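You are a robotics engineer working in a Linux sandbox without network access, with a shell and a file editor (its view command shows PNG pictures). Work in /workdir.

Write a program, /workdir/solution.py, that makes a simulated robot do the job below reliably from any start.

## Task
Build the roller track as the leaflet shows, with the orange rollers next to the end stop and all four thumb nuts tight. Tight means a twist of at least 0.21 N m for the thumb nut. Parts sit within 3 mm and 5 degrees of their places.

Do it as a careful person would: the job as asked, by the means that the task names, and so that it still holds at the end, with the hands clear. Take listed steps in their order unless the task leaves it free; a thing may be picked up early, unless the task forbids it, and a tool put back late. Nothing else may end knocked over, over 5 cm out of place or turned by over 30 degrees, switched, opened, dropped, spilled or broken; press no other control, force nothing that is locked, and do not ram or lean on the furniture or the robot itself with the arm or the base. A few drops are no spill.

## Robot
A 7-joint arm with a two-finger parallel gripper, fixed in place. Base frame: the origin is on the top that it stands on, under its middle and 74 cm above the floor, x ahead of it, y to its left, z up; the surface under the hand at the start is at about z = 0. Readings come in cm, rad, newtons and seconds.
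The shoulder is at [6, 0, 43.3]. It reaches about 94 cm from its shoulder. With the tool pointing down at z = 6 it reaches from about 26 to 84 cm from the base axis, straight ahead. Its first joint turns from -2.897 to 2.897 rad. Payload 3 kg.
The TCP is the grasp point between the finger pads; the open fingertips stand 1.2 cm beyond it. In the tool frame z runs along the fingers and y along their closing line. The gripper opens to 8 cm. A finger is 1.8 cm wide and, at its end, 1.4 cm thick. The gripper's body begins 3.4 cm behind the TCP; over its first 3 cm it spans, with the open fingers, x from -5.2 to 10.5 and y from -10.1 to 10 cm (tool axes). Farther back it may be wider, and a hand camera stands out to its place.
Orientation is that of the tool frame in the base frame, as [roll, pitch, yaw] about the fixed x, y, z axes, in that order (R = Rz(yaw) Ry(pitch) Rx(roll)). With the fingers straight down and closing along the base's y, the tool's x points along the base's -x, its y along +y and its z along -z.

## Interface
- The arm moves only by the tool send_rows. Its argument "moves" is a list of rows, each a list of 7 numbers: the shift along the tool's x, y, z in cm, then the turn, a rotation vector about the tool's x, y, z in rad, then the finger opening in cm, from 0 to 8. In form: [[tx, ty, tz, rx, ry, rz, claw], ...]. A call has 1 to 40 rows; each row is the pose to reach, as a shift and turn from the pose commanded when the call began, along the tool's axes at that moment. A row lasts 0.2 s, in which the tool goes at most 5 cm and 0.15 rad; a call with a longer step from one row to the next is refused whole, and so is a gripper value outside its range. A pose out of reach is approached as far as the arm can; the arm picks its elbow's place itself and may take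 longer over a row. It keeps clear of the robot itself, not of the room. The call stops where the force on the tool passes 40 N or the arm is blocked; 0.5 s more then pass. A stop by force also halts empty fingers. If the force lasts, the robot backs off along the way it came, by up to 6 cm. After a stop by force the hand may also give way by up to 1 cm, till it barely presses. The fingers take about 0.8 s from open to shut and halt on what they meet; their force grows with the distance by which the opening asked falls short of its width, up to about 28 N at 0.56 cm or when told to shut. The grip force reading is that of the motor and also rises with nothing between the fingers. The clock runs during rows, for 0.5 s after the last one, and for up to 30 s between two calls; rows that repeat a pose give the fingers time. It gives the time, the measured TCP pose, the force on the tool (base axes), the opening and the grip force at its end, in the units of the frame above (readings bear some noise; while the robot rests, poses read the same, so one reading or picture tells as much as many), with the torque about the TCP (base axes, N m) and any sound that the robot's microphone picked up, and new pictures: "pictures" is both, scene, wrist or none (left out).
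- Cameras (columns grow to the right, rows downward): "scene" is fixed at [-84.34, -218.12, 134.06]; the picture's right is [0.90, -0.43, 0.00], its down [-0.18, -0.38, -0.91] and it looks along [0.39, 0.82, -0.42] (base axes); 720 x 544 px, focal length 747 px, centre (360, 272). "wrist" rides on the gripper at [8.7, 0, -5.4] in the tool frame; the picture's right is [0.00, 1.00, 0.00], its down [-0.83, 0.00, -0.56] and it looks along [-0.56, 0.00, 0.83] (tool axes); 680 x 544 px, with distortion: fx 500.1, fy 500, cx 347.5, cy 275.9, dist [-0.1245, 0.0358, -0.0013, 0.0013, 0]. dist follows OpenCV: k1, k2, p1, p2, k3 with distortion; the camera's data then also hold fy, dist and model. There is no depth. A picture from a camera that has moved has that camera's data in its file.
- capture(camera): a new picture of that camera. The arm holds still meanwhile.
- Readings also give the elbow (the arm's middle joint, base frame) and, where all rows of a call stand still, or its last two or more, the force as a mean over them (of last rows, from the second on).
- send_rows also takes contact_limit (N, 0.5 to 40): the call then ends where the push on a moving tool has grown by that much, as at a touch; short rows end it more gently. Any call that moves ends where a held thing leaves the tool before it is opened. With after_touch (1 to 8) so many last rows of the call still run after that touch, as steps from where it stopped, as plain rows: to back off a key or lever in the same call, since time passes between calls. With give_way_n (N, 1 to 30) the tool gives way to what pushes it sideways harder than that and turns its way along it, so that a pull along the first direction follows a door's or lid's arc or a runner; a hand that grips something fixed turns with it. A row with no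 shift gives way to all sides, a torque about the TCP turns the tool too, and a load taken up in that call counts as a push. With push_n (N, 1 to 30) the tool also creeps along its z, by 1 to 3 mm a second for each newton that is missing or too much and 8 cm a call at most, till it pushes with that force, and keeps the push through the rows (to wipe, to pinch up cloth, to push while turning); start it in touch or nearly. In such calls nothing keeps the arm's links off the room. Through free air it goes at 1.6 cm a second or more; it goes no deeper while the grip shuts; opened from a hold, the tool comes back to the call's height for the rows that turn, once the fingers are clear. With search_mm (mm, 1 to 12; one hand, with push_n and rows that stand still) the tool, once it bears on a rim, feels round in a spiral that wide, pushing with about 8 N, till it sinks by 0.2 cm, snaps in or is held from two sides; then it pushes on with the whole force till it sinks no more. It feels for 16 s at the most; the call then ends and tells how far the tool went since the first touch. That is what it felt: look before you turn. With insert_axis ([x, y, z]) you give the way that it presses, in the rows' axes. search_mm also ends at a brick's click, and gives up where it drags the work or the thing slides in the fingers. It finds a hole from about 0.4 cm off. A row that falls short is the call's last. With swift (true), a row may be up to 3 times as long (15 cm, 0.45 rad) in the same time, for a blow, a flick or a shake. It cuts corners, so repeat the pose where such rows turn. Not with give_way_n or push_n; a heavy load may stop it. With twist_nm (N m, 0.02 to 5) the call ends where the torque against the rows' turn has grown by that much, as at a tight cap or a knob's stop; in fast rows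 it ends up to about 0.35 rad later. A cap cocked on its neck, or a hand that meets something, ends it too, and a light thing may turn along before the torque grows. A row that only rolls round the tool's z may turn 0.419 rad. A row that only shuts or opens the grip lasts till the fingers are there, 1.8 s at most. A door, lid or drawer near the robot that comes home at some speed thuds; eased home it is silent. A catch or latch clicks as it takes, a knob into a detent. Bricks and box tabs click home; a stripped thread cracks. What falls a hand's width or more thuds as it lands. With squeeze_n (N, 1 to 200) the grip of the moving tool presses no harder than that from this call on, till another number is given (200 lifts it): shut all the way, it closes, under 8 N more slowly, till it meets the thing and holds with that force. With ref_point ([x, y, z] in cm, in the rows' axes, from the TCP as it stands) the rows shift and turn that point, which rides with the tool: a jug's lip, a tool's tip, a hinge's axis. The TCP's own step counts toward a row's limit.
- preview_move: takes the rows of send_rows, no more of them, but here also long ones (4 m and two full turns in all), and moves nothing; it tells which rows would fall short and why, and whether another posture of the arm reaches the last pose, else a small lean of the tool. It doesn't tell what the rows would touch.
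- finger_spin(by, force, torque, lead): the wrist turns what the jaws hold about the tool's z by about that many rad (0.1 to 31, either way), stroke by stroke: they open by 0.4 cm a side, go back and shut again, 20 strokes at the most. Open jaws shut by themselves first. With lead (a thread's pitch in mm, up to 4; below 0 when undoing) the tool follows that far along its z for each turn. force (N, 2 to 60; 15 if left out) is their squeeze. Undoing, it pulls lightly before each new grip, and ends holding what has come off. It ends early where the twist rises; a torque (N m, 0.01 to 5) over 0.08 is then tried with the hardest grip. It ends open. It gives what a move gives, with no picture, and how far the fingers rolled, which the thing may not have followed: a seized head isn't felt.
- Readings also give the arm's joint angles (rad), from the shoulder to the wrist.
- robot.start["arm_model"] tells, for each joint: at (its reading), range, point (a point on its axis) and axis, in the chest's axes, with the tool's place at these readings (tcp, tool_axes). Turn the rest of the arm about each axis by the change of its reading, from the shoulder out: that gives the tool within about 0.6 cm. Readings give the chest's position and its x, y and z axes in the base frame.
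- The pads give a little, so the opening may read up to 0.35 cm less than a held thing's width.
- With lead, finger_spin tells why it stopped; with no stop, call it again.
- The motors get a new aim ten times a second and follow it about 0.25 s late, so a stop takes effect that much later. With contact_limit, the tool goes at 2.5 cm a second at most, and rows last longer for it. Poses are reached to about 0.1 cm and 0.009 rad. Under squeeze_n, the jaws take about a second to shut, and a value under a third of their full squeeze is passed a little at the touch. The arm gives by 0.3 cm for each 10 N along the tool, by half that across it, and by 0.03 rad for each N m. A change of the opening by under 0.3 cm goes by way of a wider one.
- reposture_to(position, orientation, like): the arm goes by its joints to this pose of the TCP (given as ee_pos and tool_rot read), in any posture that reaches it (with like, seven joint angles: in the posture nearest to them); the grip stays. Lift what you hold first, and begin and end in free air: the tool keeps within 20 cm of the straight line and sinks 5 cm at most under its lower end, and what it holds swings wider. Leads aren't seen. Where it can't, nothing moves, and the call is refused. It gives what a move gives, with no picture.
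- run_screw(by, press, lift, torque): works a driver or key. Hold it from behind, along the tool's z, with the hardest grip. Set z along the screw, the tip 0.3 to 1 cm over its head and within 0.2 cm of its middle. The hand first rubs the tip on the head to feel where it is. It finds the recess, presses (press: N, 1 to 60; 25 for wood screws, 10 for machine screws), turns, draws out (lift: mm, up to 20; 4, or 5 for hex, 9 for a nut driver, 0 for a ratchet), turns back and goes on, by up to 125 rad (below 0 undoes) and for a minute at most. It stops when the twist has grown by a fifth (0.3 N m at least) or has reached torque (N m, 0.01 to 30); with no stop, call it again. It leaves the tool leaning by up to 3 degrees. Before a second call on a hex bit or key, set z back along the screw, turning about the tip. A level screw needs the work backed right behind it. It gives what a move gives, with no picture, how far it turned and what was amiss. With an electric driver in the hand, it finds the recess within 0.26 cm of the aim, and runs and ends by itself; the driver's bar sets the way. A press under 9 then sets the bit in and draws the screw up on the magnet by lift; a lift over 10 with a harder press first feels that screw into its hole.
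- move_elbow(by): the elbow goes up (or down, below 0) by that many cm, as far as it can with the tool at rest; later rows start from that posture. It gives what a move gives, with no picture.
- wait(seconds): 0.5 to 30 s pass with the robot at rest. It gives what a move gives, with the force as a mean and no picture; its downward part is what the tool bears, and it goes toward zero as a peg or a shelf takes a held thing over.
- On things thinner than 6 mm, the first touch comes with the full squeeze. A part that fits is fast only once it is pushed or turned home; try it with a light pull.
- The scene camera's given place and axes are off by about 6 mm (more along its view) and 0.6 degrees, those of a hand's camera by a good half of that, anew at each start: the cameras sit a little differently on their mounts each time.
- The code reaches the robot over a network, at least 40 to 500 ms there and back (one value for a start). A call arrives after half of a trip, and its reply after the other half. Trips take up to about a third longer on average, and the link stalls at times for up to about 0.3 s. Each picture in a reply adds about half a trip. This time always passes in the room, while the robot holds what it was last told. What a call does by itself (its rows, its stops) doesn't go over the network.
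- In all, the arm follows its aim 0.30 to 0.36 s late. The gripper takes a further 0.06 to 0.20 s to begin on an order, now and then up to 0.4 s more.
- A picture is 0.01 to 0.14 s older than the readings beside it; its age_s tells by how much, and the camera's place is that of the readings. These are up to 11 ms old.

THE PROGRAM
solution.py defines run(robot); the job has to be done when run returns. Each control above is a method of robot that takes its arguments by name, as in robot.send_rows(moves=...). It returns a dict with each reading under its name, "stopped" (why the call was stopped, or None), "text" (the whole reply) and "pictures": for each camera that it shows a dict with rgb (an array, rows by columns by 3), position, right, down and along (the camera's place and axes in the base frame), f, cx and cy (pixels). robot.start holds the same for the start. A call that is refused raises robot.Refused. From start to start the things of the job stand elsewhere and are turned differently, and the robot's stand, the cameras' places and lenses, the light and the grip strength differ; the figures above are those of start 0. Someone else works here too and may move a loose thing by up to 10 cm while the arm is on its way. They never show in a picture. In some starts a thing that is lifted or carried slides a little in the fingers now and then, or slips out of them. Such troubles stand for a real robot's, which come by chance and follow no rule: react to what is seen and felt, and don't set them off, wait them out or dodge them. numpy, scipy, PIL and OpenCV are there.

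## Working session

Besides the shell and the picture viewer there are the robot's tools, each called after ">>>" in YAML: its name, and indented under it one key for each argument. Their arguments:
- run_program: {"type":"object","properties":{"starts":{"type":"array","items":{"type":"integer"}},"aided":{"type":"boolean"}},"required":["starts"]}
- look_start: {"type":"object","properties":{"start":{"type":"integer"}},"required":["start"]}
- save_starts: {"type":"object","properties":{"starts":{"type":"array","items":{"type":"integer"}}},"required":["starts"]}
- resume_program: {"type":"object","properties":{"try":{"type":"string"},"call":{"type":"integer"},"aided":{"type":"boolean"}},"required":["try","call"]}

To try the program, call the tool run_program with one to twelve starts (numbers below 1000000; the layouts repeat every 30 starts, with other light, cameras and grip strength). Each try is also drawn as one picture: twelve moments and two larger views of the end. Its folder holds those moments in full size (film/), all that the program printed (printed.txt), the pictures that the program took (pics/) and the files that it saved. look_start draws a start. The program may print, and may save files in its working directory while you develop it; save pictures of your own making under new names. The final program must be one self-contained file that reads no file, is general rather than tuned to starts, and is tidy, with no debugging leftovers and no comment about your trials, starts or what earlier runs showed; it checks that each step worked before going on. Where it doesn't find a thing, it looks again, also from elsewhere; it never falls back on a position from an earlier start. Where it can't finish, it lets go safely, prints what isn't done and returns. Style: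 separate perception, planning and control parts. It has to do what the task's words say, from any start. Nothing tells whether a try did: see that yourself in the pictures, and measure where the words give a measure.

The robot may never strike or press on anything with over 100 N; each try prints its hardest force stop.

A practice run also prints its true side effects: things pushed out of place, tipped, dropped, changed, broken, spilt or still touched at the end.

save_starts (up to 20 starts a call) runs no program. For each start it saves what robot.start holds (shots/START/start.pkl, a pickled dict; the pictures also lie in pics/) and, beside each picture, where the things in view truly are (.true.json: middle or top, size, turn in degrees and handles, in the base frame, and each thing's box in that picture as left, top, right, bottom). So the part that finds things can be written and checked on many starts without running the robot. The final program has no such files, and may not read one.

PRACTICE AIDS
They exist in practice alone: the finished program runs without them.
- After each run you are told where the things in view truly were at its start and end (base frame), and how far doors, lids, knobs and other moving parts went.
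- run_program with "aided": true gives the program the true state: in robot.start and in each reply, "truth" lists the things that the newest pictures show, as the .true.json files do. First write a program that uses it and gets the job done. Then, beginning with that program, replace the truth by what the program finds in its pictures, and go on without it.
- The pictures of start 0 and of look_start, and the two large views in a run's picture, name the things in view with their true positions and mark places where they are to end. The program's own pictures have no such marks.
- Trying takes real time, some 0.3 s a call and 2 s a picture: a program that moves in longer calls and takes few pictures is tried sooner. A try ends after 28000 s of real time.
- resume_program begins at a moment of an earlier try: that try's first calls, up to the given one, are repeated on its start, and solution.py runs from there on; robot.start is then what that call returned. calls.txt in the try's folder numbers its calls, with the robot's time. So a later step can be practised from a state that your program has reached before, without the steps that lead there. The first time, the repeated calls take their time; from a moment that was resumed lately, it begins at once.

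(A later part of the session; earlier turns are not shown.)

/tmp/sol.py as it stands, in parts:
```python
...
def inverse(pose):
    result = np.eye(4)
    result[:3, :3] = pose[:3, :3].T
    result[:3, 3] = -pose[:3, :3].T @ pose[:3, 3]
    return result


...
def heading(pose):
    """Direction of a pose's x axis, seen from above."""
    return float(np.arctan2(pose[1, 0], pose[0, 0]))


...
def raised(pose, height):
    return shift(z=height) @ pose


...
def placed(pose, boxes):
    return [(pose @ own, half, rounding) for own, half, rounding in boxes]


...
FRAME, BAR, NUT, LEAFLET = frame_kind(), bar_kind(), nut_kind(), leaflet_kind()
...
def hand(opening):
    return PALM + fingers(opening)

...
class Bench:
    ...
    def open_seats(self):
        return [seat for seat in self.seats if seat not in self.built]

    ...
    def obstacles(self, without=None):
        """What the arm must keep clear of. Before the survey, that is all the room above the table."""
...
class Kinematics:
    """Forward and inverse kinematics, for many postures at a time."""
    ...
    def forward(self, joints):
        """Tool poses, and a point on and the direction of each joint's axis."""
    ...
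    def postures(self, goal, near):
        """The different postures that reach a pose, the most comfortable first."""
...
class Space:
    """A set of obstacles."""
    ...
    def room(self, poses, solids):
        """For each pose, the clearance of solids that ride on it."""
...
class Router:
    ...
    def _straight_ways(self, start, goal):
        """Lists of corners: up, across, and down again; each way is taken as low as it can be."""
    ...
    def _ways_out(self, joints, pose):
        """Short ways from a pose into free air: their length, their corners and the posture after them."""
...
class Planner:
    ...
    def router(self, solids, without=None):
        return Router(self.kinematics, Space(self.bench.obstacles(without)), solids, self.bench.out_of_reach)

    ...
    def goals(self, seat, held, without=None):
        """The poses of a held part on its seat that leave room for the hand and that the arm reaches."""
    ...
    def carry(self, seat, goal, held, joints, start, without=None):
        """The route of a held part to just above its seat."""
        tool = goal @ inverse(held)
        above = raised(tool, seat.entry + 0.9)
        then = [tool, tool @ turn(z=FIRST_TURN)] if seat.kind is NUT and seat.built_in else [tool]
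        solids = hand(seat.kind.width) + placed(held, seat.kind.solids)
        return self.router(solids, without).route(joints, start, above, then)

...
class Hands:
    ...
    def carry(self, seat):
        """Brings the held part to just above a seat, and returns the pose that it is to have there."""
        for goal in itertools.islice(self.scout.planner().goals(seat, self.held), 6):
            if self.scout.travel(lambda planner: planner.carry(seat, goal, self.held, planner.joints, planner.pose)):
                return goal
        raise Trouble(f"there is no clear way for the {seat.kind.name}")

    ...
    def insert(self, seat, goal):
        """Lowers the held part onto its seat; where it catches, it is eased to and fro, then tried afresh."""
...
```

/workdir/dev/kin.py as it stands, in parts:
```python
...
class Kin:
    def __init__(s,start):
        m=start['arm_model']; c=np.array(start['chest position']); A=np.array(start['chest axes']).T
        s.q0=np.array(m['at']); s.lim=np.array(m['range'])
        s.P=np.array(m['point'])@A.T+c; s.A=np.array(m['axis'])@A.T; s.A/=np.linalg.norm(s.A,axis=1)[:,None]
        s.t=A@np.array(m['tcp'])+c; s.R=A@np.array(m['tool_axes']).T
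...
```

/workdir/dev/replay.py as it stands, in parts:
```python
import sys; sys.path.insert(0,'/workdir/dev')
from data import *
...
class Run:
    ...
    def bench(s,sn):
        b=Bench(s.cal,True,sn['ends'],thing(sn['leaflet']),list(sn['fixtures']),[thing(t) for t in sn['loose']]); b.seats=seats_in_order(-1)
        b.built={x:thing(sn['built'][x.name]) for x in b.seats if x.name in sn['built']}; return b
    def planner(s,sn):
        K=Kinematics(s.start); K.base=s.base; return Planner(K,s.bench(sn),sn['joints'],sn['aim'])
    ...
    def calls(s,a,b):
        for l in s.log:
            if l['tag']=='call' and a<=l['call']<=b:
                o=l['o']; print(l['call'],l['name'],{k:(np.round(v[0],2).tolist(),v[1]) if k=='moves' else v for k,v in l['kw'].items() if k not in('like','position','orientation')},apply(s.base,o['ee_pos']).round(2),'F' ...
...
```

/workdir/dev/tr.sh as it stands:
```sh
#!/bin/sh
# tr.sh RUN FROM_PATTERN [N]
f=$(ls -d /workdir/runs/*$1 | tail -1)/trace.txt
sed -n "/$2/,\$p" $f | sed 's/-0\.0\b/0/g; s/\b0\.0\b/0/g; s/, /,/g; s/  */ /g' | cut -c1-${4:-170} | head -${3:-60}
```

```bash
cd /workdir; cat > /tmp/t6.py <<'EOF'
import sys; sys.path.insert(0,'/workdir/dev')
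from replay import *
import collections,re
r=Run('021_start4')
C=collections.Counter(re.sub(r'row \d+','row',l['o']['stopped'])[:120] for l in r.log if l['tag']=='call' and l['o']['stopped'])
for k,v in C.items(): print(v,k)
for l in r.log:
    if l['tag']=='call' and l['o']['stopped'] and 'force' in l['o']['stopped']: r.calls(l['call'],l['call'])
print(r.start['arm_model']['range'])
EOF
python /tmp/t6.py | cut -c1-260; grep -n 'ADVANCE guide' runs/021_start4/trace.txt;  dev/tr.sh 021_start4 'ADVANCE guide bar on the far' 62 200
```

```text
22 stopped in row: the force on the tool changed by as much as was asked; the commanded pose now lies on the row's line, as
2 stopped in row: it sank and bears again, or is held from two sides; the commanded pose is now the measured one
222 stopped in row: the torque grew by the amount asked; the commanded pose is now the measured one
6 stopped in row: the force on the tool passed its limit at 40 N (the readings are from after the stop); the commanded pos
57 send_rows {'moves': ([-0.03, 0.03, 1.08, -0.0, -0.0, -0.0, 0.0], 9), 'contact_limit': 5.0} [-14.06  31.97   1.84] F [-0.4, 0.5, 0.1] T [-0.02, -0.01, 0.0] gap 2.69 stopped in row 8: the force on the tool changed by as much as was asked; the commanded pose n
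75 send_rows {'moves': ([0.03, 0.02, 2.89, 0.0, 0.0, 0.0, 0.0], 23), 'contact_limit': 5.0} [-0.08 18.41  4.36] F [0.1, -0.5, 3.0] T [-0.04, -0.03, -0.02] gap 2.72 stopped in row 23: the force on the tool changed by as much as was asked; the commanded pose now 
96 send_rows {'moves': ([-0.01, 0.0, 2.88, 0.0, -0.0, -0.0, 0.0], 23), 'contact_limit': 5.0} [-0.08 13.81  4.22] F [-0.5, 0.4, -0.4] T [0.0, -0.08, 0.02] gap 2.74 stopped in row 23: the force on the tool changed by as much as was asked; the commanded pose now 
116 send_rows {'moves': ([0.02, 0.01, 2.93, 0.0, 0.0, -0.0, 0.0], 23), 'contact_limit': 5.0} [0.   9.28 4.17] F [0.6, 0.5, -1.7] T [0.0, 0.03, 0.03] gap 2.76 stopped in row 23: the force on the tool changed by as much as was asked; the commanded pose now lies 
138 send_rows {'moves': ([-0.01, -0.03, 2.91, -0.0, -0.0, 0.0, 0.0], 23), 'contact_limit': 5.0} [-0.04  4.64  4.48] F [0.1, -0.2, 2.2] T [-0.02, 0.14, -0.02] gap 2.75 stopped in row 23: the force on the tool changed by as much as was asked; the commanded pose 
159 send_rows {'moves': ([0.0, 0.0, 2.92, -0.0, 0.0, 0.0, 0.0], 23), 'contact_limit': 5.0} [0.03 0.07 4.23] F [-1.5, -0.3, 2.6] T [-0.01, 0.11, 0.04] gap 2.72 stopped in row 23: the force on the tool changed by as much as was asked; the commanded pose now lies
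165 send_rows {'moves': ([0.02, -0.01, 2.89, 0.0, 0.0, 0.0, 0.0], 23), 'contact_limit': 5.0} [ 0.03 -0.01  4.22] F [0.3, -0.5, -1.1] T [0.0, 0.0, -0.03] gap 2.72 stopped in row 23: the force on the tool changed by as much as was asked; the commanded pose now l
187 send_rows {'moves': ([0.02, -0.02, 2.88, -0.0, 0.0, -0.0, 0.0], 23), 'contact_limit': 5.0} [-0.1  -4.55  4.48] F [-0.1, -0.9, 2.8] T [0.01, 0.17, 0.02] gap 2.75 stopped in row 23: the force on the tool changed by as much as was asked; the commanded pose no
212 send_rows {'moves': ([0.02, 0.02, 2.87, -0.0, 0.0, -0.0, 0.0], 23), 'contact_limit': 5.0} [-0.1  -9.1   4.47] F [-0.3, -0.4, 0.3] T [-0.02, -0.06, 0.06] gap 2.74 stopped in row 23: the force on the tool changed by as much as was asked; the commanded pose n
234 send_rows {'moves': ([-0.01, -0.01, 2.94, -0.0, -0.0, -0.0, 0.0], 23), 'contact_limit': 5.0} [ -0.03 -13.74   4.36] F [-0.9, 0.3, -1.4] T [0.01, 0.01, 0.01] gap 2.75 stopped in row 23: the force on the tool changed by as much as was asked; the commanded po
285 send_rows {'moves': ([-0.01, -0.02, 2.9, 0.0, 0.0, -0.0, 0.0], 23), 'contact_limit': 5.0} [  0.07 -18.43   4.4 ] F [-0.6, -0.2, 0.4] T [0.01, -0.2, 0.05] gap 2.73 stopped in row 23: the force on the tool changed by as much as was asked; the commanded pose 
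306 send_rows {'moves': ([0.14, 0.0, 3.79, 0.0, -0.0, 0.0, 0.0], 30), 'contact_limit': 5.0} [  1.46 -21.64   8.61] F [-0.2, -0.2, -1.2] T [0.0, -0.02, 0.0] gap 0.56 stopped in row 18: the force on the tool changed by as much as was asked; the commanded pose no
308 send_rows {'moves': ([0.07, -0.0, 1.84, 0.0, 0.01, -0.0, 0.0], 15), 'contact_limit': 5.0} [  1.46 -21.65   7.99] F [0.6, 0.3, 0.6] T [0.01, 0.02, -0.02] gap 0.56 stopped in row 7: the force on the tool changed by as much as was asked; the commanded pose no
313 send_rows {'moves': ([-0.55, -0.02, 3.75, 0.0, -0.0, 0.0, 0.0], 30), 'contact_limit': 5.0} [  1.33 -21.67   6.79] F [0.3, 0.1, -0.1] T [0.0, -0.02, -0.01] gap 0.56 stopped in row 30: the force on the tool changed by as much as was asked; the commanded pose
330 send_rows {'moves': ([-5.26, -0.03, 1.89, 0.0, 0.0, -0.0, 8.0], 23), 'contact_limit': 15.0} [16.56 -3.43  8.09] F [0.2, -1.0, 0.1] T [-0.01, 0.0, 0.03] gap 7.99 stopped in row 23: the force on the tool changed by as much as was asked; the commanded pose no
384 send_rows {'moves': ([-0.01, -0.02, 3.59, 0.0, 0.0, -0.0, 0.0], 28), 'contact_limit': 5.0} [  8.84 -11.45   8.03] F [-0.3, -0.1, -1.7] T [-0.17, 0.01, 0.0] gap 2.2 stopped in row 17: the force on the tool changed by as much as was asked; the commanded pose
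395 send_rows {'moves': ([0.01, -0.03, 1.29, 0.0, 0.0, -0.0, 0.0], 11), 'contact_limit': 5.0} [-11.49   1.92   2.82] F [-0.2, -0.4, 0.7] T [0.03, -0.03, 0.03] gap 0.04 stopped in row 10: the force on the tool changed by as much as was asked; the commanded pose
420 send_rows {'moves': ([0.0, 0.02, 1.98, 0.0, 0.0, -0.0, 0.0], 16), 'contact_limit': 5.0} [-14.73  21.64   1.81] F [0.2, -0.2, 4.6] T [0.32, 0.06, -0.01] gap 2.18 stopped in row 16: the force on the tool changed by as much as was asked; the commanded pose no
451 send_rows {'moves': ([-0.03, 0.03, 3.56, 0.0, -0.0, -0.0, 0.0], 28), 'contact_limit': 5.0} [-8.7  12.84  6.87] F [-0.3, -1.1, 0.4] T [0.38, 0.0, 0.03] gap 2.14 stopped in row 28: the force on the tool changed by as much as was asked; the commanded pose now
476 send_rows {'moves': ([0.0, 0.0, -0.6, 0.0, 0.0, 0.0, 0.0], 10), 'contact_limit': 7.0} [ 8.73 16.04  8.8 ] F [-3.4, -4.1, 0.2] T [0.04, -0.03, 0.0] gap 2.54 stopped in row 8: the force on the tool changed by as much as was asked; the commanded pose now lies
846 send_rows {'moves': ([0.0, 0.0, -0.6, 0.0, 0.0, 0.0, 0.0], 10), 'contact_limit': 7.0} [  8.77 -15.94   8.79] F [1.2, -1.4, -1.0] T [0.0, 0.03, 0.03] gap 2.54 stopped in row 7: the force on the tool changed by as much as was asked; the commanded pose now li
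987 send_rows {'moves': ([-0.0, -0.0, -0.6, 0.0, 0.0, 0.0, 0.0], 10), 'contact_limit': 7.0} [-8.71 16.18  8.78] F [-1.2, -0.7, 0.0] T [-0.01, 0.04, -0.03] gap 2.64 stopped in row 7: the force on the tool changed by as much as was asked; the commanded pose now 
1688 send_rows {'moves': ([0.0, 0.0, 0.08, 0.0, 0.0, 5.1, 0.0], 16), 'twist_nm': 0.2} [-8.63 16.07  8.27] F [-0.3, -1.1, 2.0] T [-0.02, -0.08, 0.08] gap 2.53 stopped in row 15: the force on the tool passed its limit at 40 N (the readings are from after the sto
1924 send_rows {'moves': ([0.0, 0.0, 0.08, 0.0, 0.0, 5.1, 0.0], 16), 'twist_nm': 0.2} [-8.71 16.15  8.32] F [0.4, 0.4, 1.3] T [-0.08, 0.19, 0.25] gap 2.69 stopped in row 15: the force on the tool passed its limit at 40 N (the readings are from after the stop);
2049 send_rows {'moves': ([0.0, 0.0, 0.08, 0.0, 0.0, 5.1, 0.0], 16), 'twist_nm': 0.2} [-8.77 16.17  8.35] F [0.4, 3.2, 0.5] T [0.02, -0.01, 0.23] gap 2.73 stopped in row 3: the force on the tool passed its limit at 40 N (the readings are from after the stop); 
2087 send_rows {'moves': ([0.0, 0.0, 0.08, 0.0, 0.0, 5.1, 0.0], 16), 'twist_nm': 0.2} [-8.69 16.12  8.34] F [0.2, 0.6, 2.1] T [-0.11, 0.17, 0.11] gap 2.56 stopped in row 15: the force on the tool passed its limit at 40 N (the readings are from after the stop);
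2478 send_rows {'moves': ([0.0, 0.0, 0.08, 0.0, 0.0, 5.1, 0.0], 16), 'twist_nm': 0.2} [-8.74 16.14  8.23] F [-1.6, 1.1, 3.1] T [0.05, -0.06, 0.23] gap 2.74 stopped in row 13: the force on the tool passed its limit at 40 N (the readings are from after the stop)
2534 send_rows {'moves': ([0.0, 0.0, 0.08, 0.0, 0.0, 5.1, 0.0], 16), 'twist_nm': 0.2} [-8.71 16.14  8.3 ] F [0.2, 1.1, -0.5] T [-0.11, 0.05, 0.15] gap 2.71 stopped in row 13: the force on the tool passed its limit at 40 N (the readings are from after the stop)
[[-2.86234, 2.86234], [-1.72788, 1.72788], [-2.86234, 2.86234], [0.10472, 3.03687], [-2.86234, 2.86234], [-0.57596, 3.12414], [-3.64774, 2.07694]]
170:[ 557 c326] ADVANCE guide bar on the far rail
173:[ 582 c337] ADVANCE guide bar on the far rail
183:[ 626 c366] ADVANCE guide bar on the far rail
197:[ 670 c390] ADVANCE guide bar on the near rail
204:[ 696 c405] ADVANCE guide bar on the near rail
217:[ 733 c429] ADVANCE guide bar on the near rail
[ 557 c326] ADVANCE guide bar on the far rail
[ 571 c330] creep True left [0.34,0.04,-0.08] F [0.2,-1.0,0.1] T [-0.01,0,0.03]
[ 582 c337] leaflet leaflet [13.7,-3.56,0] y0.01 s1.00
[ 582 c337] ADVANCE guide bar on the far rail
[ 582 c337] take guide b [-20.27,-12.76,0.85] y1.48 s0.98 grip [-11.5,0,-0.7,0,0,-3.14] 4.2 -> guide bar on the far rail
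[ 591 c341] again True p89 d [0.02,-0.02,0.04,0,0] s1.00 err [-0.06,-0.05,0.19]
[ 598 c346] creep False left [-0.04,-0.05,-0.06] F [0,-0.6,0.8] T [0.02,0,0.04]
[ 599 c347] grip True 2.19 22.2 [-21.23,-24.15,1.64]
[ 603 c350] !! move Slipped the guide bar slipped out of the fingers
[ 603 c350] let go at [-20.23,-12.7,4.04]
[ 606 c352] search ['guide bar'] [-20.24,-12.85,10.08]
[ 616 c360] add guide b [-20.24,-12.84,0.86] y1.48 s1.00
[ 626 c366] INSPECT []
[ 626 c366] ADVANCE guide bar on the far rail
[ 626 c366] take guide b [-20.24,-12.84,0.86] y1.48 s1.00 grip [-11.5,0,-0.7,0,0,-3.14] 4.2 -> guide bar on the far rail
[ 635 c370] again True p96 d [0.01,0.05,0.04,0,0] s1.00 err [0,-0.04,0.21]
[ 640 c373] creep False left [-0.11,0.03,0.01] F [-0.4,1.2,0.2] T [-0.02,0.01,0.02]
[ 642 c374] grip True 2.21 21.8 [-21.17,-24.3,1.59]
[ 645 c378] held p97 d [0,0.02,0.004,0.001] err [0.05,-0.02,0.21]
[ 654 c382] held p98 d [-0.022,-0.006,-0.031,0] err [0.02,0.01,0.12]
[ 660 c384] creep True left [-0.14,-0.04,-1.73] F [-0.3,-0.1,-1.7] T [-0.17,0.01,0]
[ 665 c385] rub False [8.82,-11.36,7.13] F [-0.8,-1.8,0.1]
[ 666 c386] creep False left [-0.04,0.02,0.04] F [0.3,-1.4,0.8] T [0.29,0.02,-0.02]
[ 666 c387] held p99 d [0.012,0.026,-0.137,0.012] err [-0.03,0.02,0.19]
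[ 666 c387] add guide b [8.7,0,5.9] y1.57 s1.00
[ 666 c387] let go at [8.79,0.13,5.88]
[ 670 c390] confirm guide bar on the far rail True p100 [([0.13,-0.08,0.02,0,0,0],0.93)] err [-0.12,-0.1,0.21]
[ 670 c390] ADVANCE guide bar on the near rail
[ 670 c390] drag guide b [-11.53,5.85,0.9] y-1.55 s0.99 [-11.44,1.85,3.0] [-3.0,3.0,0]
[ 677 c393] again True p101 d [0,0,0,0,0] s0.95 err [-0.06,-0.06,0.2]
[ 681 c395] creep True left [0.04,-0.07,-0.43] F [-0.2,-0.4,0.7] T [0.03,-0.03,0.03]
[ 683 c396] rub False [-14.44,4.77,2.81] F [2.5,-3.0,10.7]
[ 685 c397] search ['guide bar'] [-14.53,8.85,0.9]
[ 696 c405] add guide b [-14.49,8.72,0.86] y-1.55 s1.00
[ 696 c405] ADVANCE guide bar on the near rail
[ 696 c405] take guide b [-14.49,8.72,0.86] y-1.55 s1.00 grip [-13.0,0,-1.0,0,0,-3.14] 4.2 -> guide bar on the near rail
[ 705 c408] again True p105 d [0.03,-0.03,0.02,0,0] s1.00 err [0.06,-0.02,0.19]
[ 710 c411] creep False left [-0.05,-0.02,0.04] F [0.2,0.3,-0.2] T [0.03,0.03,0.04]
[ 711 c412] grip True 2.17 21.8 [-14.72,21.72,1.84]
[ 715 c416] held p106 d [-0.059,-0.006,0.051,0] err [0.06,-0.05,0.17]
[ 715 c416] !! carry Trouble there is no clear way for the guide bar
[ 715 c416] PUT BACK
[ 716 c418] held p107 d [-0.054,0.007,-0.062,0.002] err [0.04,0.01,0.19]
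[ 722 c420] creep True left [0,-0.03,-0.28] F [0.2,-0.2,4.6] T [0.32,0.06,-0.01]
[ 722 c420] let go at [-14.49,8.72,0.92]
[ 724 c422] search ['guide bar'] [-14.39,8.72,6.84]
[ 733 c429] add guide b [-14.42,8.67,0.85] y-1.55 s1.00
[ 733 c429] ADVANCE guide bar on the near rail
[ 733 c429] take guide b [-14.42,8.67,0.85] y-1.55 s1.00 grip [-13.0,0,-1.0,0,0,-3.14] 4.2 -> guide bar on the near rail
[ 743 c432] again True p111 d [-0.01,-0.04,0.02,0,0] s1.00 err [0.02,-0.04,0.18]
[ 747 c436] settle off by [-0.075,0.129,-0.039,0.002,0.003,-0.006]
[ 750 c437] creep False left [0.02,0.07,-0.02] F [0.9,-0.2,0.3] T [0.02,0.03,-0.02]
[ 751 c438] grip True 2.19 21.8 [-14.75,21.62,1.9]
[ 755 c442] held p112 d [-0.001,0.028,0.038,0.002] err [0.02,-0.08,0.23]
[ 760 c446] held p113 d [-0.015,-0.018,-0.035,-0.001] err [0.03,-0.04,0.18]
[ 764 c450] settle off by [0.047,-0.067,0.089,0,0.001,0.002]
[ 770 c451] creep True left [0.02,0.09,-0.27] F [-0.3,-1.1,0.4] T [0.38,0,0.03]
[ 770 c452] held p114 d [-0.036,0.041,0.062,0.002] err [-0.02,-0.07,0.29]
[ 770 c452] add guide b [-8.7,0,5.9] y-1.57 s1.00
[ 770 c452] let go at [-8.7,-0.06,5.99]
[ 773 c455] confirm guide bar on the near rail True p115 [([0.05,0.02,0.05,0,0,0],0.8)] err [-0.02,-0.01,0.21]
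[ 773 c455] ADVANCE thumb nut on the left far stud
```

```bash
cd /workdir; cat > /tmp/t7.py <<'EOF'
import sys; sys.path.insert(0,'/workdir/dev')
from replay import *
def closest(P,pose,solids):
    obs=P.bench.obstacles(); out=[]
    for i,s in enumerate(solids):
        d=[Space([o]).room([pose],[s])[0] for o in obs]; j=int(np.argmin(d)); out.append((round(float(d[j]),2),i,j,obs[j][0][:3,3].round(1).tolist()))
    return sorted(out)[:2]
for name in ['021_start4','021_start1','021_start13','021_start12','021_start20']:
    r=Run(name)
    for sn in [s for s in r.snaps if s['tag']=='trouble' and 'no clear way' in s['what']][:2]:
        P=r.planner(sn); seat=[s for s in P.bench.open_seats()][0]; held=sn['held']
        solids=hand(BAR.width)+placed(held,BAR.solids)
        G=list(P.goals(seat,held))
        print(name,seat.name,'aim',sn['aim'][:3,3].round(2),'q',sn['joints'].round(2),'goals',len(G),closest(P,sn['aim'],solids))
        for g in G:
            tool=g@inverse(held); above=raised(tool,seat.entry+.9); R=P.router(solids)
            print('    goal',tool[:3,3].round(1),'hd %.2f'%heading(tool),'straight',len(list(R._straight_ways(P.pose,above))),'out',len(R._ways_out(P.joints,P.pose)),'route',P.carry(seat,g,held,P.joints,P.pose) is not None, [q.round(1).tolist() for q in P.kinematics.postures(above,P.joints)])
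EOF
OMP_NUM_THREADS=1 python /tmp/t7.py
```

```text
Traceback (most recent call last):
  File "/tmp/t7.py", line 13, in <module>
    G=list(P.goals(seat,held))
  File "/tmp/sol.py", line 1251, in goals
    space, solids = Space(self.bench.obstacles(without)), hand(release_opening(seat.kind))
                    ~~~~~^^^^^^^^^^^^^^^^^^^^^^^^^^^^^^^
  File "/tmp/sol.py", line 993, in __init__
    self.boxes = stacked(solids)
                 ~~~~~~~^^^^^^^^
  File "/tmp/sol.py", line 961, in stacked
    return tuple(np.array(column) for column in zip(*solids))
                                                ~~~^^^^^^^^^
TypeError: 'Thing' object is not iterable
```

```bash
cd /workdir; sed -i "s/thing(sn\['leaflet'\]),list(sn\['fixtures'\]),\[thing(t)/thing(sn['leaflet']),fixtures=list(sn['fixtures']),loose=[thing(t)/" dev/replay.py; OMP_NUM_THREADS=1 python /tmp/t7.py
```

```text
021_start4 guide bar on the near rail aim [-14.78  21.71   5.07] q [ 0.41  0.7   0.55  2.78  0.95 -0.43  1.5 ] goals 0 [(0.4, 0, 0, [-47.7, 4.9, 8.4]), (0.4, 1, 0, [-47.7, 4.9, 8.4])]
021_start1 guide bar on the near rail aim [-14.13  11.21   5.06] q [ 1.17  0.62 -0.15  2.56 -0.38 -0.06 -3.18] goals 0 [(1.69, 9, 7, [-8.5, 0.0, 2.5]), (1.82, 10, 7, [-8.5, 0.0, 2.5])]
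021_start13 end stop in its slot aim [ -1.51 -21.61  10.39] q [-0.84  0.42  0.33  2.71 -1.36  0.13  0.82] goals 2 [(-2.31, 12, 7, [-8.5, 0.0, 2.5]), (3.0, 0, 0, [-47.6, -10.1, 8.4])]
    goal [ -1.4 -21.7  10.7] hd -3.14 straight 0 out 0 route False [[-0.2, 0.2, -0.0, 2.8, -0.1, 0.4, -0.1]]
    goal [  1.4 -21.7  10.7] hd 0.00 straight 0 out 0 route False [[-0.3, 0.4, -0.1, 2.5, -2.4, -0.2, -1.1], [-0.5, 0.3, -0.0, 2.6, -1.9, -0.1, -1.7], [0.0, 0.3, 0.0, 2.7, 1.8, -0.0, 1.4], [-0.4, 0.4, 0.4, 2.5, 2.4, -0.2, 0.6], [-0.8, 0.4, 0.8, 2.7, 1.3, -0.3, 1.8], [-0.1, 0.3, -0.4, 2.8, -0.9, -0.2, -2.6], [-0.3, 0.3, -0.1, 2.9, -0.4, -0.2, -3.1]]
021_start13 guide bar on the near rail aim [-19.44  13.16   5.14] q [ 1.61  0.64 -0.2   2.52  2.11  0.06  0.81] goals 2 [(1.37, 12, 5, [0.0, 0.0, -5.0]), (1.73, 2, 0, [-47.6, -10.1, 8.4])]
    goal [-8.7 13.1  7. ] hd 1.57 straight 2 out 1 route False [[1.5, 0.4, -0.4, 2.6, 0.9, 0.2, 1.8], [0.4, 0.4, 0.2, 2.7, -0.8, 0.2, -3.3], [0.6, 0.7, 0.4, 2.2, 2.5, -0.4, -0.1], [1.2, 0.7, -0.5, 2.2, -2.6, -0.4, -1.3]]
    goal [ -8.7 -13.1   7. ] hd -1.57 straight 1 out 1 route False [[-0.2, 0.4, -0.1, 2.7, -2.2, -0.1, 0.4], [0.2, 0.3, 0.1, 2.8, 1.9, 0.0, -3.2], [1.4, 0.6, -0.9, 2.9, 1.8, 0.5, -2.8]]
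021_start12 guide bar on the far rail aim [-17.68  11.46   5.36] q [ 0.51  0.6  -0.12  2.59  2.07  0.07  0.67] goals 2 [(2.41, 0, 12, [-8.7, 16.1, 6.4]), (2.49, 1, 12, [-8.7, 16.1, 6.4])]
    goal [ 8.7 11.5  7.1] hd 1.57 straight 2 out 2 route False [[0.0, 0.6, -0.3, 2.3, 0.5, 0.3, 1.7], [-1.1, 0.7, 0.7, 2.3, -1.0, 0.5, -3.5]]
    goal [  8.7 -11.5   7.1] hd -1.57 straight 2 out 2 route False [[-0.9, 0.5, 0.1, 2.5, -0.1, 0.2, -1.5], [-0.6, 0.5, -0.1, 2.5, 0.4, 0.2, -1.9]]
021_start12 guide bar on the far rail aim [-17.86  11.35   4.88] q [ 0.6   0.64 -0.2   2.55  2.38  0.08  0.4 ] goals 2 [(2.09, 12, 5, [0.0, 0.0, -5.0]), (2.31, 6, 44, [-23.5, -6.1, 0.8])]
    goal [ 8.7 11.4  6.7] hd 1.57 straight 2 out 1 route False [[0.1, 0.6, -0.3, 2.3, 0.5, 0.3, 1.7], [-1.1, 0.7, 0.7, 2.3, -1.0, 0.5, -3.5]]
    goal [  8.7 -11.4   6.7] hd -1.57 straight 2 out 1 route False [[-0.7, 0.5, -0.0, 2.5, 0.3, 0.2, -1.9], [-1.1, 0.5, 0.2, 2.5, -0.3, 0.2, -1.4], [-0.4, 0.5, -0.3, 2.5, 0.7, 0.2, -2.2]]
021_start20 guide bar on the far rail aim [-0.53 -8.11 14.88] q [-0.61  0.43  0.48  2.4   2.56 -0.33  1.88] goals 2 [(3.0, 0, 0, [-47.7, 4.9, 8.4]), (3.0, 1, 0, [-47.7, 4.9, 8.4])]
    goal [  8.7 -11.6   6.5] hd -1.57 straight 3 out 9 route False [[-0.4, 0.5, 0.1, 2.5, -0.2, 0.2, -1.7], [-0.1, 0.5, -0.1, 2.5, 0.4, 0.2, -2.1]]
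    goal [ 8.7 11.6  6.5] hd 1.57 straight 0 out 9 route True [[0.4, 0.5, -0.1, 2.5, 0.2, 0.2, 1.6]]
021_start20 guide bar on the far rail aim [ -6.89 -12.63  15.  ] q [-0.92  0.31  0.61  2.62  2.4  -0.19  1.9 ] goals 2 [(3.0, 0, 0, [-47.7, 4.9, 8.4]), (3.0, 1, 0, [-47.7, 4.9, 8.4])]
    goal [  8.7 -11.6   7. ] hd -1.57 straight 3 out 11 route False [[-0.4, 0.5, 0.1, 2.5, 0.0, 0.2, -1.9], [-0.1, 0.5, -0.1, 2.5, 0.5, 0.2, -2.2]]
    goal [ 8.7 11.6  7. ] hd 1.58 straight 0 out 11 route True [[0.6, 0.5, -0.2, 2.5, 0.3, 0.2, 1.7]]
```

```bash
cd /workdir; dev/tr.sh 021_start20 'ADVANCE guide bar on the far' 42 200; echo;  dev/tr.sh 021_start13 'ADVANCE end stop' 32 200; grep -c 'swing off' runs/021*/trace.txt; grep -h 'OutOfReach' runs/021*/trace.txt | awk '{print $4,$5}' | sort | uniq -c
```

```text
[ 621 c328] ADVANCE guide bar on the far rail
[ 637 c333] creep False left [-0.03,0.12,-0.09] F [-1.1,0.7,4.0] T [0.1,0,0.07]
[ 648 c339] leaflet leaflet [13.87,-5.98,0] y-0.00 s1.00
[ 648 c339] ADVANCE guide bar on the far rail
[ 648 c339] drag guide b [-19.73,1.08,0.81] y-1.51 s0.96 [-18.84,-12.9,2.91] [0,-6.0,0]
[ 659 c343] again True p83 d [0,0,0.03,0,0] s0.99 err [-0.01,0.01,0.12]
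[ 666 c346] creep True left [0.03,-0.03,-0.5] F [0.3,-0.1,0.9] T [0,0,0.01]
[ 669 c347] rub False [-18.99,-18.81,2.83] F [0.4,2.2,6.9]
[ 670 c348] search ['guide bar'] [-19.73,-4.92,0.84]
[ 685 c357] add guide b [-19.81,-4.74,0.88] y-1.51 s1.00
[ 685 c357] ADVANCE guide bar on the far rail
[ 685 c357] take guide b [-19.81,-4.74,0.88] y-1.51 s1.00 grip [11.5,0,-0.7,0.07,0,0] 4.2 -> guide bar on the far rail
[ 697 c361] again True p87 d [0,-0.01,0.04,0,0] s1.00 err [-0.01,-0.01,0.19]
[ 706 c366] creep False left [-0.04,0.08,0.1] F [0.1,0,-0.2] T [0.01,0.04,0.03]
[ 707 c367] grip True 2.2 42.2 [-19.07,-16.31,1.52]
[ 711 c371] held p88 d [0.018,-0.058,0.029,-0.001] err [-0.02,-0.03,0.16]
[ 718 c374] !! swing OutOfReach the arm does not reach a pose
[ 718 c375] !! swing OutOfReach the arm does not reach a pose
[ 722 c377] !! swing OutOfReach the arm does not reach a pose
[ 724 c379] !! swing OutOfReach the arm does not reach a pose
[ 724 c379] !! carry Trouble there is no clear way for the guide bar
[ 724 c379] PUT BACK
[ 730 c383] held p89 d [-0.025,0.026,0.012,-0.001] err [-0.02,0.02,0.17]
[ 737 c386] creep True left [-0.06,0.1,-0.39] F [-0.2,-0.4,-1.4] T [-0.31,0,0]
[ 737 c386] let go at [-19.62,-4.84,0.99]
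[ 741 c388] search ['guide bar'] [-20.18,-4.71,6.97]
[ 755 c397] add guide b [-19.49,-4.81,0.88] y-1.51 s1.00
[ 755 c397] ADVANCE guide bar on the far rail
[ 755 c397] take guide b [-19.49,-4.81,0.88] y-1.51 s1.00 grip [11.5,0,-1.0,0.13,0,0] 4.2 -> guide bar on the far rail
[ 772 c403] again True p93 d [-0.01,-0.01,-0.05,0,0] s1.00 err [0.01,0.03,0.11]
[ 780 c408] creep False left [0.04,0.12,-0.09] F [0,-0.4,-0.5] T [-0.02,0.01,0.02]
[ 782 c409] grip True 2.22 42.5 [-18.91,-16.4,1.92]
[ 786 c413] held p94 d [0.066,0.054,-0.746,-0.064] err [-0.07,-0.02,0.14]
[ 793 c416] !! swing OutOfReach the arm does not reach a pose
[ 795 c418] !! swing OutOfReach the arm does not reach a pose
[ 795 c419] !! swing OutOfReach the arm does not reach a pose
[ 795 c419] !! carry Trouble there is no clear way for the guide bar
[ 795 c419] PUT BACK
[ 800 c421] held p95 d [-0.036,-0.078,-0.09,-0.007] err [0.07,-0.05,0.14]
[ 810 c426] creep True left [-0.01,0.09,-0.4] F [0.1,-0.5,-0.9] T [-0.26,0.02,-0.01]
[ 810 c426] let go at [-19.43,-4.89,0.95]
[ 813 c428] search ['guide bar'] [-20.22,-5.35,6.7]

[ 480 c299] ADVANCE end stop in its slot
[ 480 c299] take end sto [-14.47,-34.01,4.32] y-1.57 s0.97 grip [1.5,0,-1.1,0,0,0] 2.6 -> end stop in its slot
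[ 487 c304] again True p78 d [0.05,-0.04,-0.01,0,0] s0.95 err [-0.06,-0.02,0.1]
[ 493 c307] creep False left [0.07,0.08,0.09] F [-0.3,1.3,0.3] T [-0.02,0.02,-0.01]
[ 494 c308] grip True 0.58 33.9 [-14.5,-35.62,5.32]
[ 498 c312] held p79 d [-0.06,-0.033,-0.022,-0.005] err [-0.05,0.01,0.17]
[ 503 c314] held p80 d [0.068,0.037,0.089,0.003] err [0.02,-0.02,0.27]
[ 512 c317] creep True left [0,0.02,-0.34] F [0.3,-0.2,0] T [-0.02,-0.03,0]
[ 512 c318] held p81 d [-0.81,-0.032,-3.646,0.205] err [0.75,0.06,-3.47]
[ 522 c323] !! insert Trouble the end stop has slid too far in the fingers
[ 522 c323] PUT BACK
[ 522 c323] !! carry Trouble there is no clear way for the end stop
[ 522 c323] PUT DOWN
[ 524 c324] creep True left [-0.03,0.07,-8.21] F [-0.4,0.6,-1.0] T [0,0.03,-0.02]
[ 524 c324] let go at [0.9,-21.64,4.83]
[ 527 c326] search ['end stop'] [0.7,-21.46,10.75]
[ 536 c333] move off by [-0.02,0.44,-0.28,0,0,-0.01]
[ 536 c334] add end sto [0.06,-21.69,5.69] y0.00 s0.99
[ 536 c334] ADVANCE end stop in its slot
[ 536 c334] let go at [4.47,-11.95,23.88]
[ 544 c336] confirm end stop in its slot True p87 [([-0.02,-0.05,-0.08,0,0,0],0.99)] err [-0.04,0.03,0.14]
[ 550 c342] INSPECT []
[ 550 c342] ADVANCE guide bar on the far rail
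[ 558 c344] creep False left [-0.05,0.02,-0.16] F [-2.7,-0.2,5.9] T [-0.26,-0.12,-0.04]
[ 562 c347] leaflet leaflet [13.81,2.58,0] y0.00 s1.00
[ 562 c347] ADVANCE guide bar on the far rail
[ 562 c347] take guide b [-22.41,4.23,0.85] y1.52 s0.98 grip [11.5,0,-0.7,0,0,0] 4.2 -> guide bar on the far rail
[ 569 c351] again True p92 d [-0.04,-0.06,0.03,0,0] s1.00 err [0.01,0.02,0.17]
[ 573 c354] creep False left [-0.01,0.06,0.12] F [0.4,0.3,-0.4] T [0.02,-0.02,0.03]
[ 575 c355] grip True 2.17 33.9 [-21.7,15.74,1.5]
[ 578 c358] held p93 d [0.013,-0.007,0.008,-0.004] err [0,-0.02,0.12]
[ 586 c362] held p94 d [-0.006,-0.025,-0.026,-0.001] err [0.01,0,0.1]
runs/021_start1/trace.txt:0
runs/021_start12/trace.txt:0
runs/021_start13/trace.txt:0
runs/021_start20/trace.txt:0
runs/021_start4/trace.txt:0
runs/021_start9/trace.txt:0
     16 !! swing
      2 move OutOfReach
     18 swing OutOfReach
```

```bash
cd /workdir; cat > /tmp/t8.py <<'EOF'
import sys; sys.path.insert(0,'/workdir/dev')
from replay import *
for name in ['021_start4','021_start1','021_start13','021_start12','021_start20','021_start9']:
    r=Run(name); K=Kinematics(r.start); K.base=r.base; prev=None
    for l in r.log:
        if l['tag']=='call':
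            if l['name']=='reposture_to':
                a=np.array(prev['o']['joint angles']); b=np.array(l['kw']['like']); e=np.array(l['o']['joint angles'])
                T=K.forward(np.linspace(a,b,30))[0]; p=T[:,:3,3]-T[0,:3,3]; s=np.clip(p@p[-1]/(p[-1]@p[-1]),0,1)
                print(name[4:],l['call'],'ok dt %.1f'%(l['o']['t']-prev['o']['t']),'dq',(b-a).round(1),'end err %.2f'%np.abs(e-b).max(),'dev %.1f'%np.linalg.norm(p-s[:,None]*p[-1],axis=1).max(),'sink %.1f'%(min(0,p[-1,2])-p[:,2].min()),'tilt %.2f'%np.arccos(-T[:,2,2]).max())
            prev=l
        if l['tag']=='trouble' and 'not reach' in l['what']: print(name[4:],l['call'],'REFUSED from',l['joints'].round(2),l['pose'][:3,3].round(1))
EOF
python /tmp/t8.py | awk 'NR<=70'; grep -h reposture runs/021_start20/calls.txt | head -8 | cut -c1-330
```

```text
start4 36 ok dt 6.4 dq [ 1.1 -0.6 -0.5 -0.2  0.7  1.   3.1] end err 0.02 dev 5.5 sink 0.0 tilt 0.26
start4 257 ok dt 3.6 dq [ 0.3 -0.2  0.1  0.4 -1.4 -0.8 -1.6] end err 0.05 dev 2.5 sink 1.6 tilt 0.60
start4 262 ok dt 3.1 dq [-1.3  0.1 -0.  -0.1  0.9  0.7  1. ] end err 0.01 dev 12.4 sink 0.0 tilt 0.60
start4 327 ok dt 5.9 dq [ 1.   0.1 -1.2  0.3  2.7 -1.1 -2.9] end err 0.07 dev 10.7 sink 0.0 tilt 0.82
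start4 334 ok dt 4.6 dq [-0.4 -0.9  0.3  0.1 -2.4  1.1  2.3] end err 0.03 dev 14.2 sink 0.0 tilt 0.70
start4 339 ok dt 4.2 dq [-0.9  0.7 -0.4  0.5 -0.6 -1.4 -2.1] end err 0.13 dev 11.7 sink 0.0 tilt 0.20
start4 353 ok dt 3.6 dq [ 0.5 -0.8  0.3 -0.1  0.5  1.4  1.7] end err 0.00 dev 3.3 sink 0.0 tilt 0.60
start4 368 ok dt 4.2 dq [-1.1  0.  -0.5  0.7 -1.2 -1.3 -2. ] end err 0.03 dev 14.3 sink 0.1 tilt 0.60
start4 399 ok dt 4.1 dq [ 0.9 -0.7 -0.4 -0.1  2.3  1.   1.4] end err 0.02 dev 14.4 sink 0.0 tilt 0.64
start4 468 ok dt 7.7 dq [-1.5 -0.1  0.5 -0.1 -1.7  0.3 -5.1] end err 0.03 dev 4.3 sink 0.0 tilt 0.13
start1 16 ok dt 4.7 dq [ 0.2  0.1 -0.4 -0.2  1.5  0.3  2.3] end err 0.01 dev 4.5 sink 3.3 tilt 0.60
start1 21 ok dt 7.0 dq [-0.5  0.7  0.8 -0.1 -0.7 -0.7 -3.9] end err 0.04 dev 5.5 sink 0.0 tilt nan
start1 49 ok dt 4.3 dq [ 2.   1.5 -1.2 -0.6 -0.6 -0.8  1. ] end err 0.02 dev 15.5 sink 0.0 tilt 0.37
start1 241 ok dt 4.5 dq [-0.2 -0.  -0.5 -0.2 -2.5 -0.2  0.3] end err 0.12 dev 3.0 sink 0.0 tilt 0.12
start1 264 ok dt 3.1 dq [ 0.7 -0.1 -0.3 -0.5  1.2  1.1 -0.7] end err 0.02 dev 7.5 sink 0.0 tilt 0.60
start1 278 ok dt 3.2 dq [ 1.1  0.6 -0.2  0.4  1.3 -1.1  1.4] end err 0.09 dev 11.9 sink 0.0 tilt nan
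start1 320 ok dt 2.9 dq [ 0.2  0.3  0.1  0.4  0.7 -1.1  1.1] end err 0.06 dev 6.2 sink 0.0 tilt nan
start1 400 ok dt 3.4 dq [-0.8 -0.3  0.3  0.6 -0.3 -0.1 -0.2] end err 0.01 dev 3.0 sink 0.0 tilt 0.01
start1 995 ok dt 7.3 dq [ 1.1 -0.2 -1.   0.1  1.  -0.3  4.6] end err 0.01 dev 4.3 sink 2.5 tilt 0.14
start1 1060 ok dt 7.0 dq [ 1.1 -0.2 -1.   0.1  0.9 -0.3  4.4] end err 0.03 dev 4.0 sink 2.3 tilt 0.14
start1 1145 ok dt 7.1 dq [ 1.1 -0.2 -1.   0.1  0.9 -0.3  4.4] end err 0.01 dev 4.0 sink 2.3 tilt 0.14
start1 1394 ok dt 4.8 dq [-0.6 -0.2  0.7 -0.4  2.3  1.5 -1.2] end err 0.01 dev 12.2 sink 0.3 tilt 0.60
start13 18 ok dt 3.3 dq [ 0.7  0.7 -0.1  0.   0.7 -0.8  1.5] end err 0.02 dev 4.0 sink 0.0 tilt nan
start13 327 ok dt 2.7 dq [ 1.  -0.1 -0.7 -0.6  0.7  1.2 -0.5] end err 0.00 dev 6.1 sink 0.0 tilt 0.60
start13 349 ok dt 3.3 dq [ 1.3  0.7 -0.2  0.3  1.3 -1.1  1.5] end err 0.05 dev 12.7 sink 0.0 tilt nan
start13 372 ok dt 3.4 dq [-0.6 -0.2  0.7  0.4  1.7 -0.5 -0.3] end err 0.05 dev 2.3 sink 1.2 tilt nan
start13 381 ok dt 3.9 dq [-0.6 -0.7  0.   0.1 -2.2  1.2 -1.2] end err 0.01 dev 13.8 sink 0.0 tilt 0.68
start13 390 ok dt 3.0 dq [ 0.8  0.6 -0.1 -0.   1.4 -1.3  0.7] end err 0.04 dev 10.0 sink 0.0 tilt 0.60
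start13 409 ok dt 3.6 dq [-0.6 -0.9 -0.3  0.3 -1.6  1.5 -0.7] end err 0.01 dev 11.5 sink 0.0 tilt 0.60
start13 440 ok dt 8.8 dq [-0.1  0.2  0.4 -0.3 -1.   0.  -5. ] end err 0.05 dev 2.0 sink 0.0 tilt nan
start13 453 ok dt 3.5 dq [-1.4 -0.1  0.7 -0.2 -0.4  0.5 -0.5] end err 0.01 dev 3.0 sink 0.0 tilt 0.07
start13 718 ok dt 4.9 dq [ 0.4 -0.1 -0.7 -0.4  1.4  0.6  2.7] end err 0.05 dev 5.9 sink 0.6 tilt 0.60
start13 727 ok dt 2.2 dq [ 0.4  0.  -0.6  0.4 -0.1  0.2 -0.1] end err 0.10 dev 2.8 sink 0.0 tilt 0.60
start13 787 ok dt 3.7 dq [-1.7  1.2  1.7 -0.4  0.5 -0.2 -0.3] end err 0.01 dev 15.4 sink 0.0 tilt 0.60
start13 1020 ok dt 5.2 dq [ 1.7  1.1 -1.8 -0.4 -1.4  0.5  3.2] end err 0.01 dev 15.3 sink 0.0 tilt 0.60
start13 1026 ok dt 1.2 dq [-0.2  0.   0.  -0.  -0.1  0.  -0.1] end err 0.00 dev 0.2 sink 0.0 tilt 0.60
start13 1031 ok dt 2.3 dq [ 0.3  0.   0.  -0.   0.2 -0.   0.2] end err 0.03 dev 0.6 sink 0.0 tilt 0.60
start13 1117 ok dt 6.0 dq [ 0.7 -0.2 -0.5 -0.4  0.7  1.1  3.5] end err 0.02 dev 4.4 sink 0.0 tilt 0.60
start13 1122 ok dt 2.0 dq [-0.1  0.  -0.  -0.  -0.1  0.  -0.1] end err 0.06 dev 0.2 sink 0.0 tilt 0.60
start13 1127 ok dt 1.4 dq [ 0.3  0.   0.  -0.   0.2  0.   0.2] end err 0.01 dev 0.7 sink 0.0 tilt 0.60
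start13 1297 ok dt 7.1 dq [ 1.  -0.2 -0.9  0.1  1.  -0.3  4.4] end err 0.01 dev 3.3 sink 2.2 tilt 0.11
start12 36 ok dt 6.3 dq [ 1.  -0.5 -0.4 -0.4  0.8  1.   3. ] end err 0.02 dev 6.5 sink 0.0 tilt 0.24
start12 325 ok dt 5.3 dq [ 0.6 -0.2 -0.8  0.2  3.2  0.4  1.5] end err 0.03 dev 5.0 sink 1.0 tilt 0.47
start12 361 ok dt 5.0 dq [ 0.7 -0.2 -0.4 -0.4  0.7  1.1  2.9] end err 0.03 dev 3.4 sink 0.0 tilt 0.60
start12 375 ok dt 3.3 dq [ 1.   0.6 -0.1  0.4  1.7 -1.2  0.8] end err 0.04 dev 15.4 sink 0.0 tilt nan
start12 392 ok dt 3.4 dq [-0.9 -0.9  0.   0.1 -1.8  1.4 -0.6] end err 0.02 dev 12.6 sink 0.0 tilt 0.61
start12 401 ok dt 3.9 dq [ 0.8  0.7 -0.1 -0.1  2.  -1.3  0.1] end err 0.08 dev 13.4 sink 0.0 tilt 0.64
start12 422 ok dt 3.7 dq [-0.8 -0.8 -0.   0.2 -2.1  1.4 -0.3] end err 0.03 dev 13.5 sink 0.0 tilt 0.60
start12 431 ok dt 3.9 dq [ 0.8  0.7 -0.1 -0.1  2.  -1.3  0. ] end err 0.08 dev 13.3 sink 0.0 tilt 0.64
start12 442 REFUSED from [-0.46  0.2   0.75  2.62  2.59 -0.39 -0.02] [-17.9  11.3  19.8]
start12 443 REFUSED from [-0.46  0.2   0.75  2.62  2.59 -0.39 -0.02] [-17.9  11.3  19.8]
start12 444 REFUSED from [-0.46  0.2   0.75  2.62  2.59 -0.39 -0.02] [-17.9  11.3  19.8]
start12 445 REFUSED from [-0.46  0.2   0.75  2.62  2.59 -0.39 -0.02] [-17.9  11.3  19.8]
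start12 455 ok dt 3.5 dq [-0.8 -0.8 -0.1  0.1 -1.9  1.4 -0.4] end err 0.05 dev 12.5 sink 0.0 tilt 0.60
start12 464 ok dt 3.9 dq [ 0.8  0.7 -0.2 -0.1  2.  -1.3  0.1] end err 0.08 dev 13.3 sink 0.0 tilt 0.65
start12 478 REFUSED from [-0.51  0.2   0.8   2.63  2.57 -0.39  0.01] [-17.8  11.2  19.9]
start12 479 REFUSED from [-0.51  0.2   0.8   2.63  2.57 -0.39  0.01] [-17.8  11.2  19.9]
start12 488 ok dt 3.4 dq [-0.7 -0.8 -0.2  0.1 -1.9  1.4 -0.5] end err 0.02 dev 12.3 sink 0.0 tilt 0.60
start12 497 ok dt 3.9 dq [ 0.8  0.7 -0.1 -0.1  2.  -1.3  0.1] end err 0.09 dev 13.2 sink 0.0 tilt 0.64
start12 515 ok dt 3.7 dq [-0.8 -0.8 -0.1  0.2 -2.1  1.4 -0.3] end err 0.03 dev 13.7 sink 0.0 tilt 0.60
start12 524 ok dt 3.9 dq [ 0.8  0.7 -0.1 -0.1  2.  -1.3  0.1] end err 0.07 dev 13.3 sink 0.0 tilt 0.64
start12 543 ok dt 3.7 dq [-0.7 -0.8 -0.1  0.2 -2.1  1.4 -0.3] end err 0.02 dev 13.8 sink 0.0 tilt 0.60
start12 552 ok dt 3.9 dq [ 0.8  0.7 -0.1 -0.1  2.  -1.3  0.1] end err 0.07 dev 13.1 sink 0.0 tilt 0.64
start12 573 ok dt 3.6 dq [-0.7 -0.8 -0.1  0.2 -2.   1.4 -0.3] end err 0.02 dev 13.8 sink 0.0 tilt 0.60
start12 582 ok dt 3.9 dq [ 0.8  0.7 -0.1 -0.1  2.  -1.3  0.1] end err 0.06 dev 13.1 sink 0.0 tilt 0.64
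start12 601 ok dt 3.7 dq [-0.7 -0.8 -0.2  0.2 -2.1  1.5 -0.3] end err 0.02 dev 14.0 sink 0.0 tilt 0.60
start12 610 ok dt 3.8 dq [ 0.8  0.7 -0.1 -0.1  2.  -1.3  0.1] end err 0.08 dev 13.1 sink 0.0 tilt 0.64
start12 630 ok dt 3.6 dq [-0.7 -0.8 -0.1  0.2 -2.   1.4 -0.3] end err 0.02 dev 13.6 sink 0.0 tilt 0.60
start12 638 ok dt 4.0 dq [ 0.7  0.6 -0.2 -0.   2.1 -1.3 -0. ] end err 0.04 dev 13.5 sink 0.0 tilt 0.65
start12 650 REFUSED from [-0.57  0.18  0.8   2.64  2.61 -0.39 -0.09] [-17.1   9.8  20. ]
36 80.5 s reposture_to
330 629.4 s reposture_to
337 647.0 s reposture_to
341 657.8 s reposture_to
351 678.2 s reposture_to
359 695.9 s reposture_to
377 728.7 s reposture_to
386 746.8 s reposture_to/tmp/t8.py:10: RuntimeWarning: invalid value encountered in arccos
  print(name[4:],l['call'],'ok dt %.1f'%(l['o']['t']-prev['o']['t']),'dq',(b-a).round(1),'end err %.2f'%np.abs(e-b).max(),'dev %.1f'%np.linalg.norm(p-s[:,None]*p[-1],axis=1).max(),'sink %.1f'%(min(0,p[-1,2])-p[:,2].min()),'tilt %.2f'%np.arccos(-T[:,2,2]).max())
```

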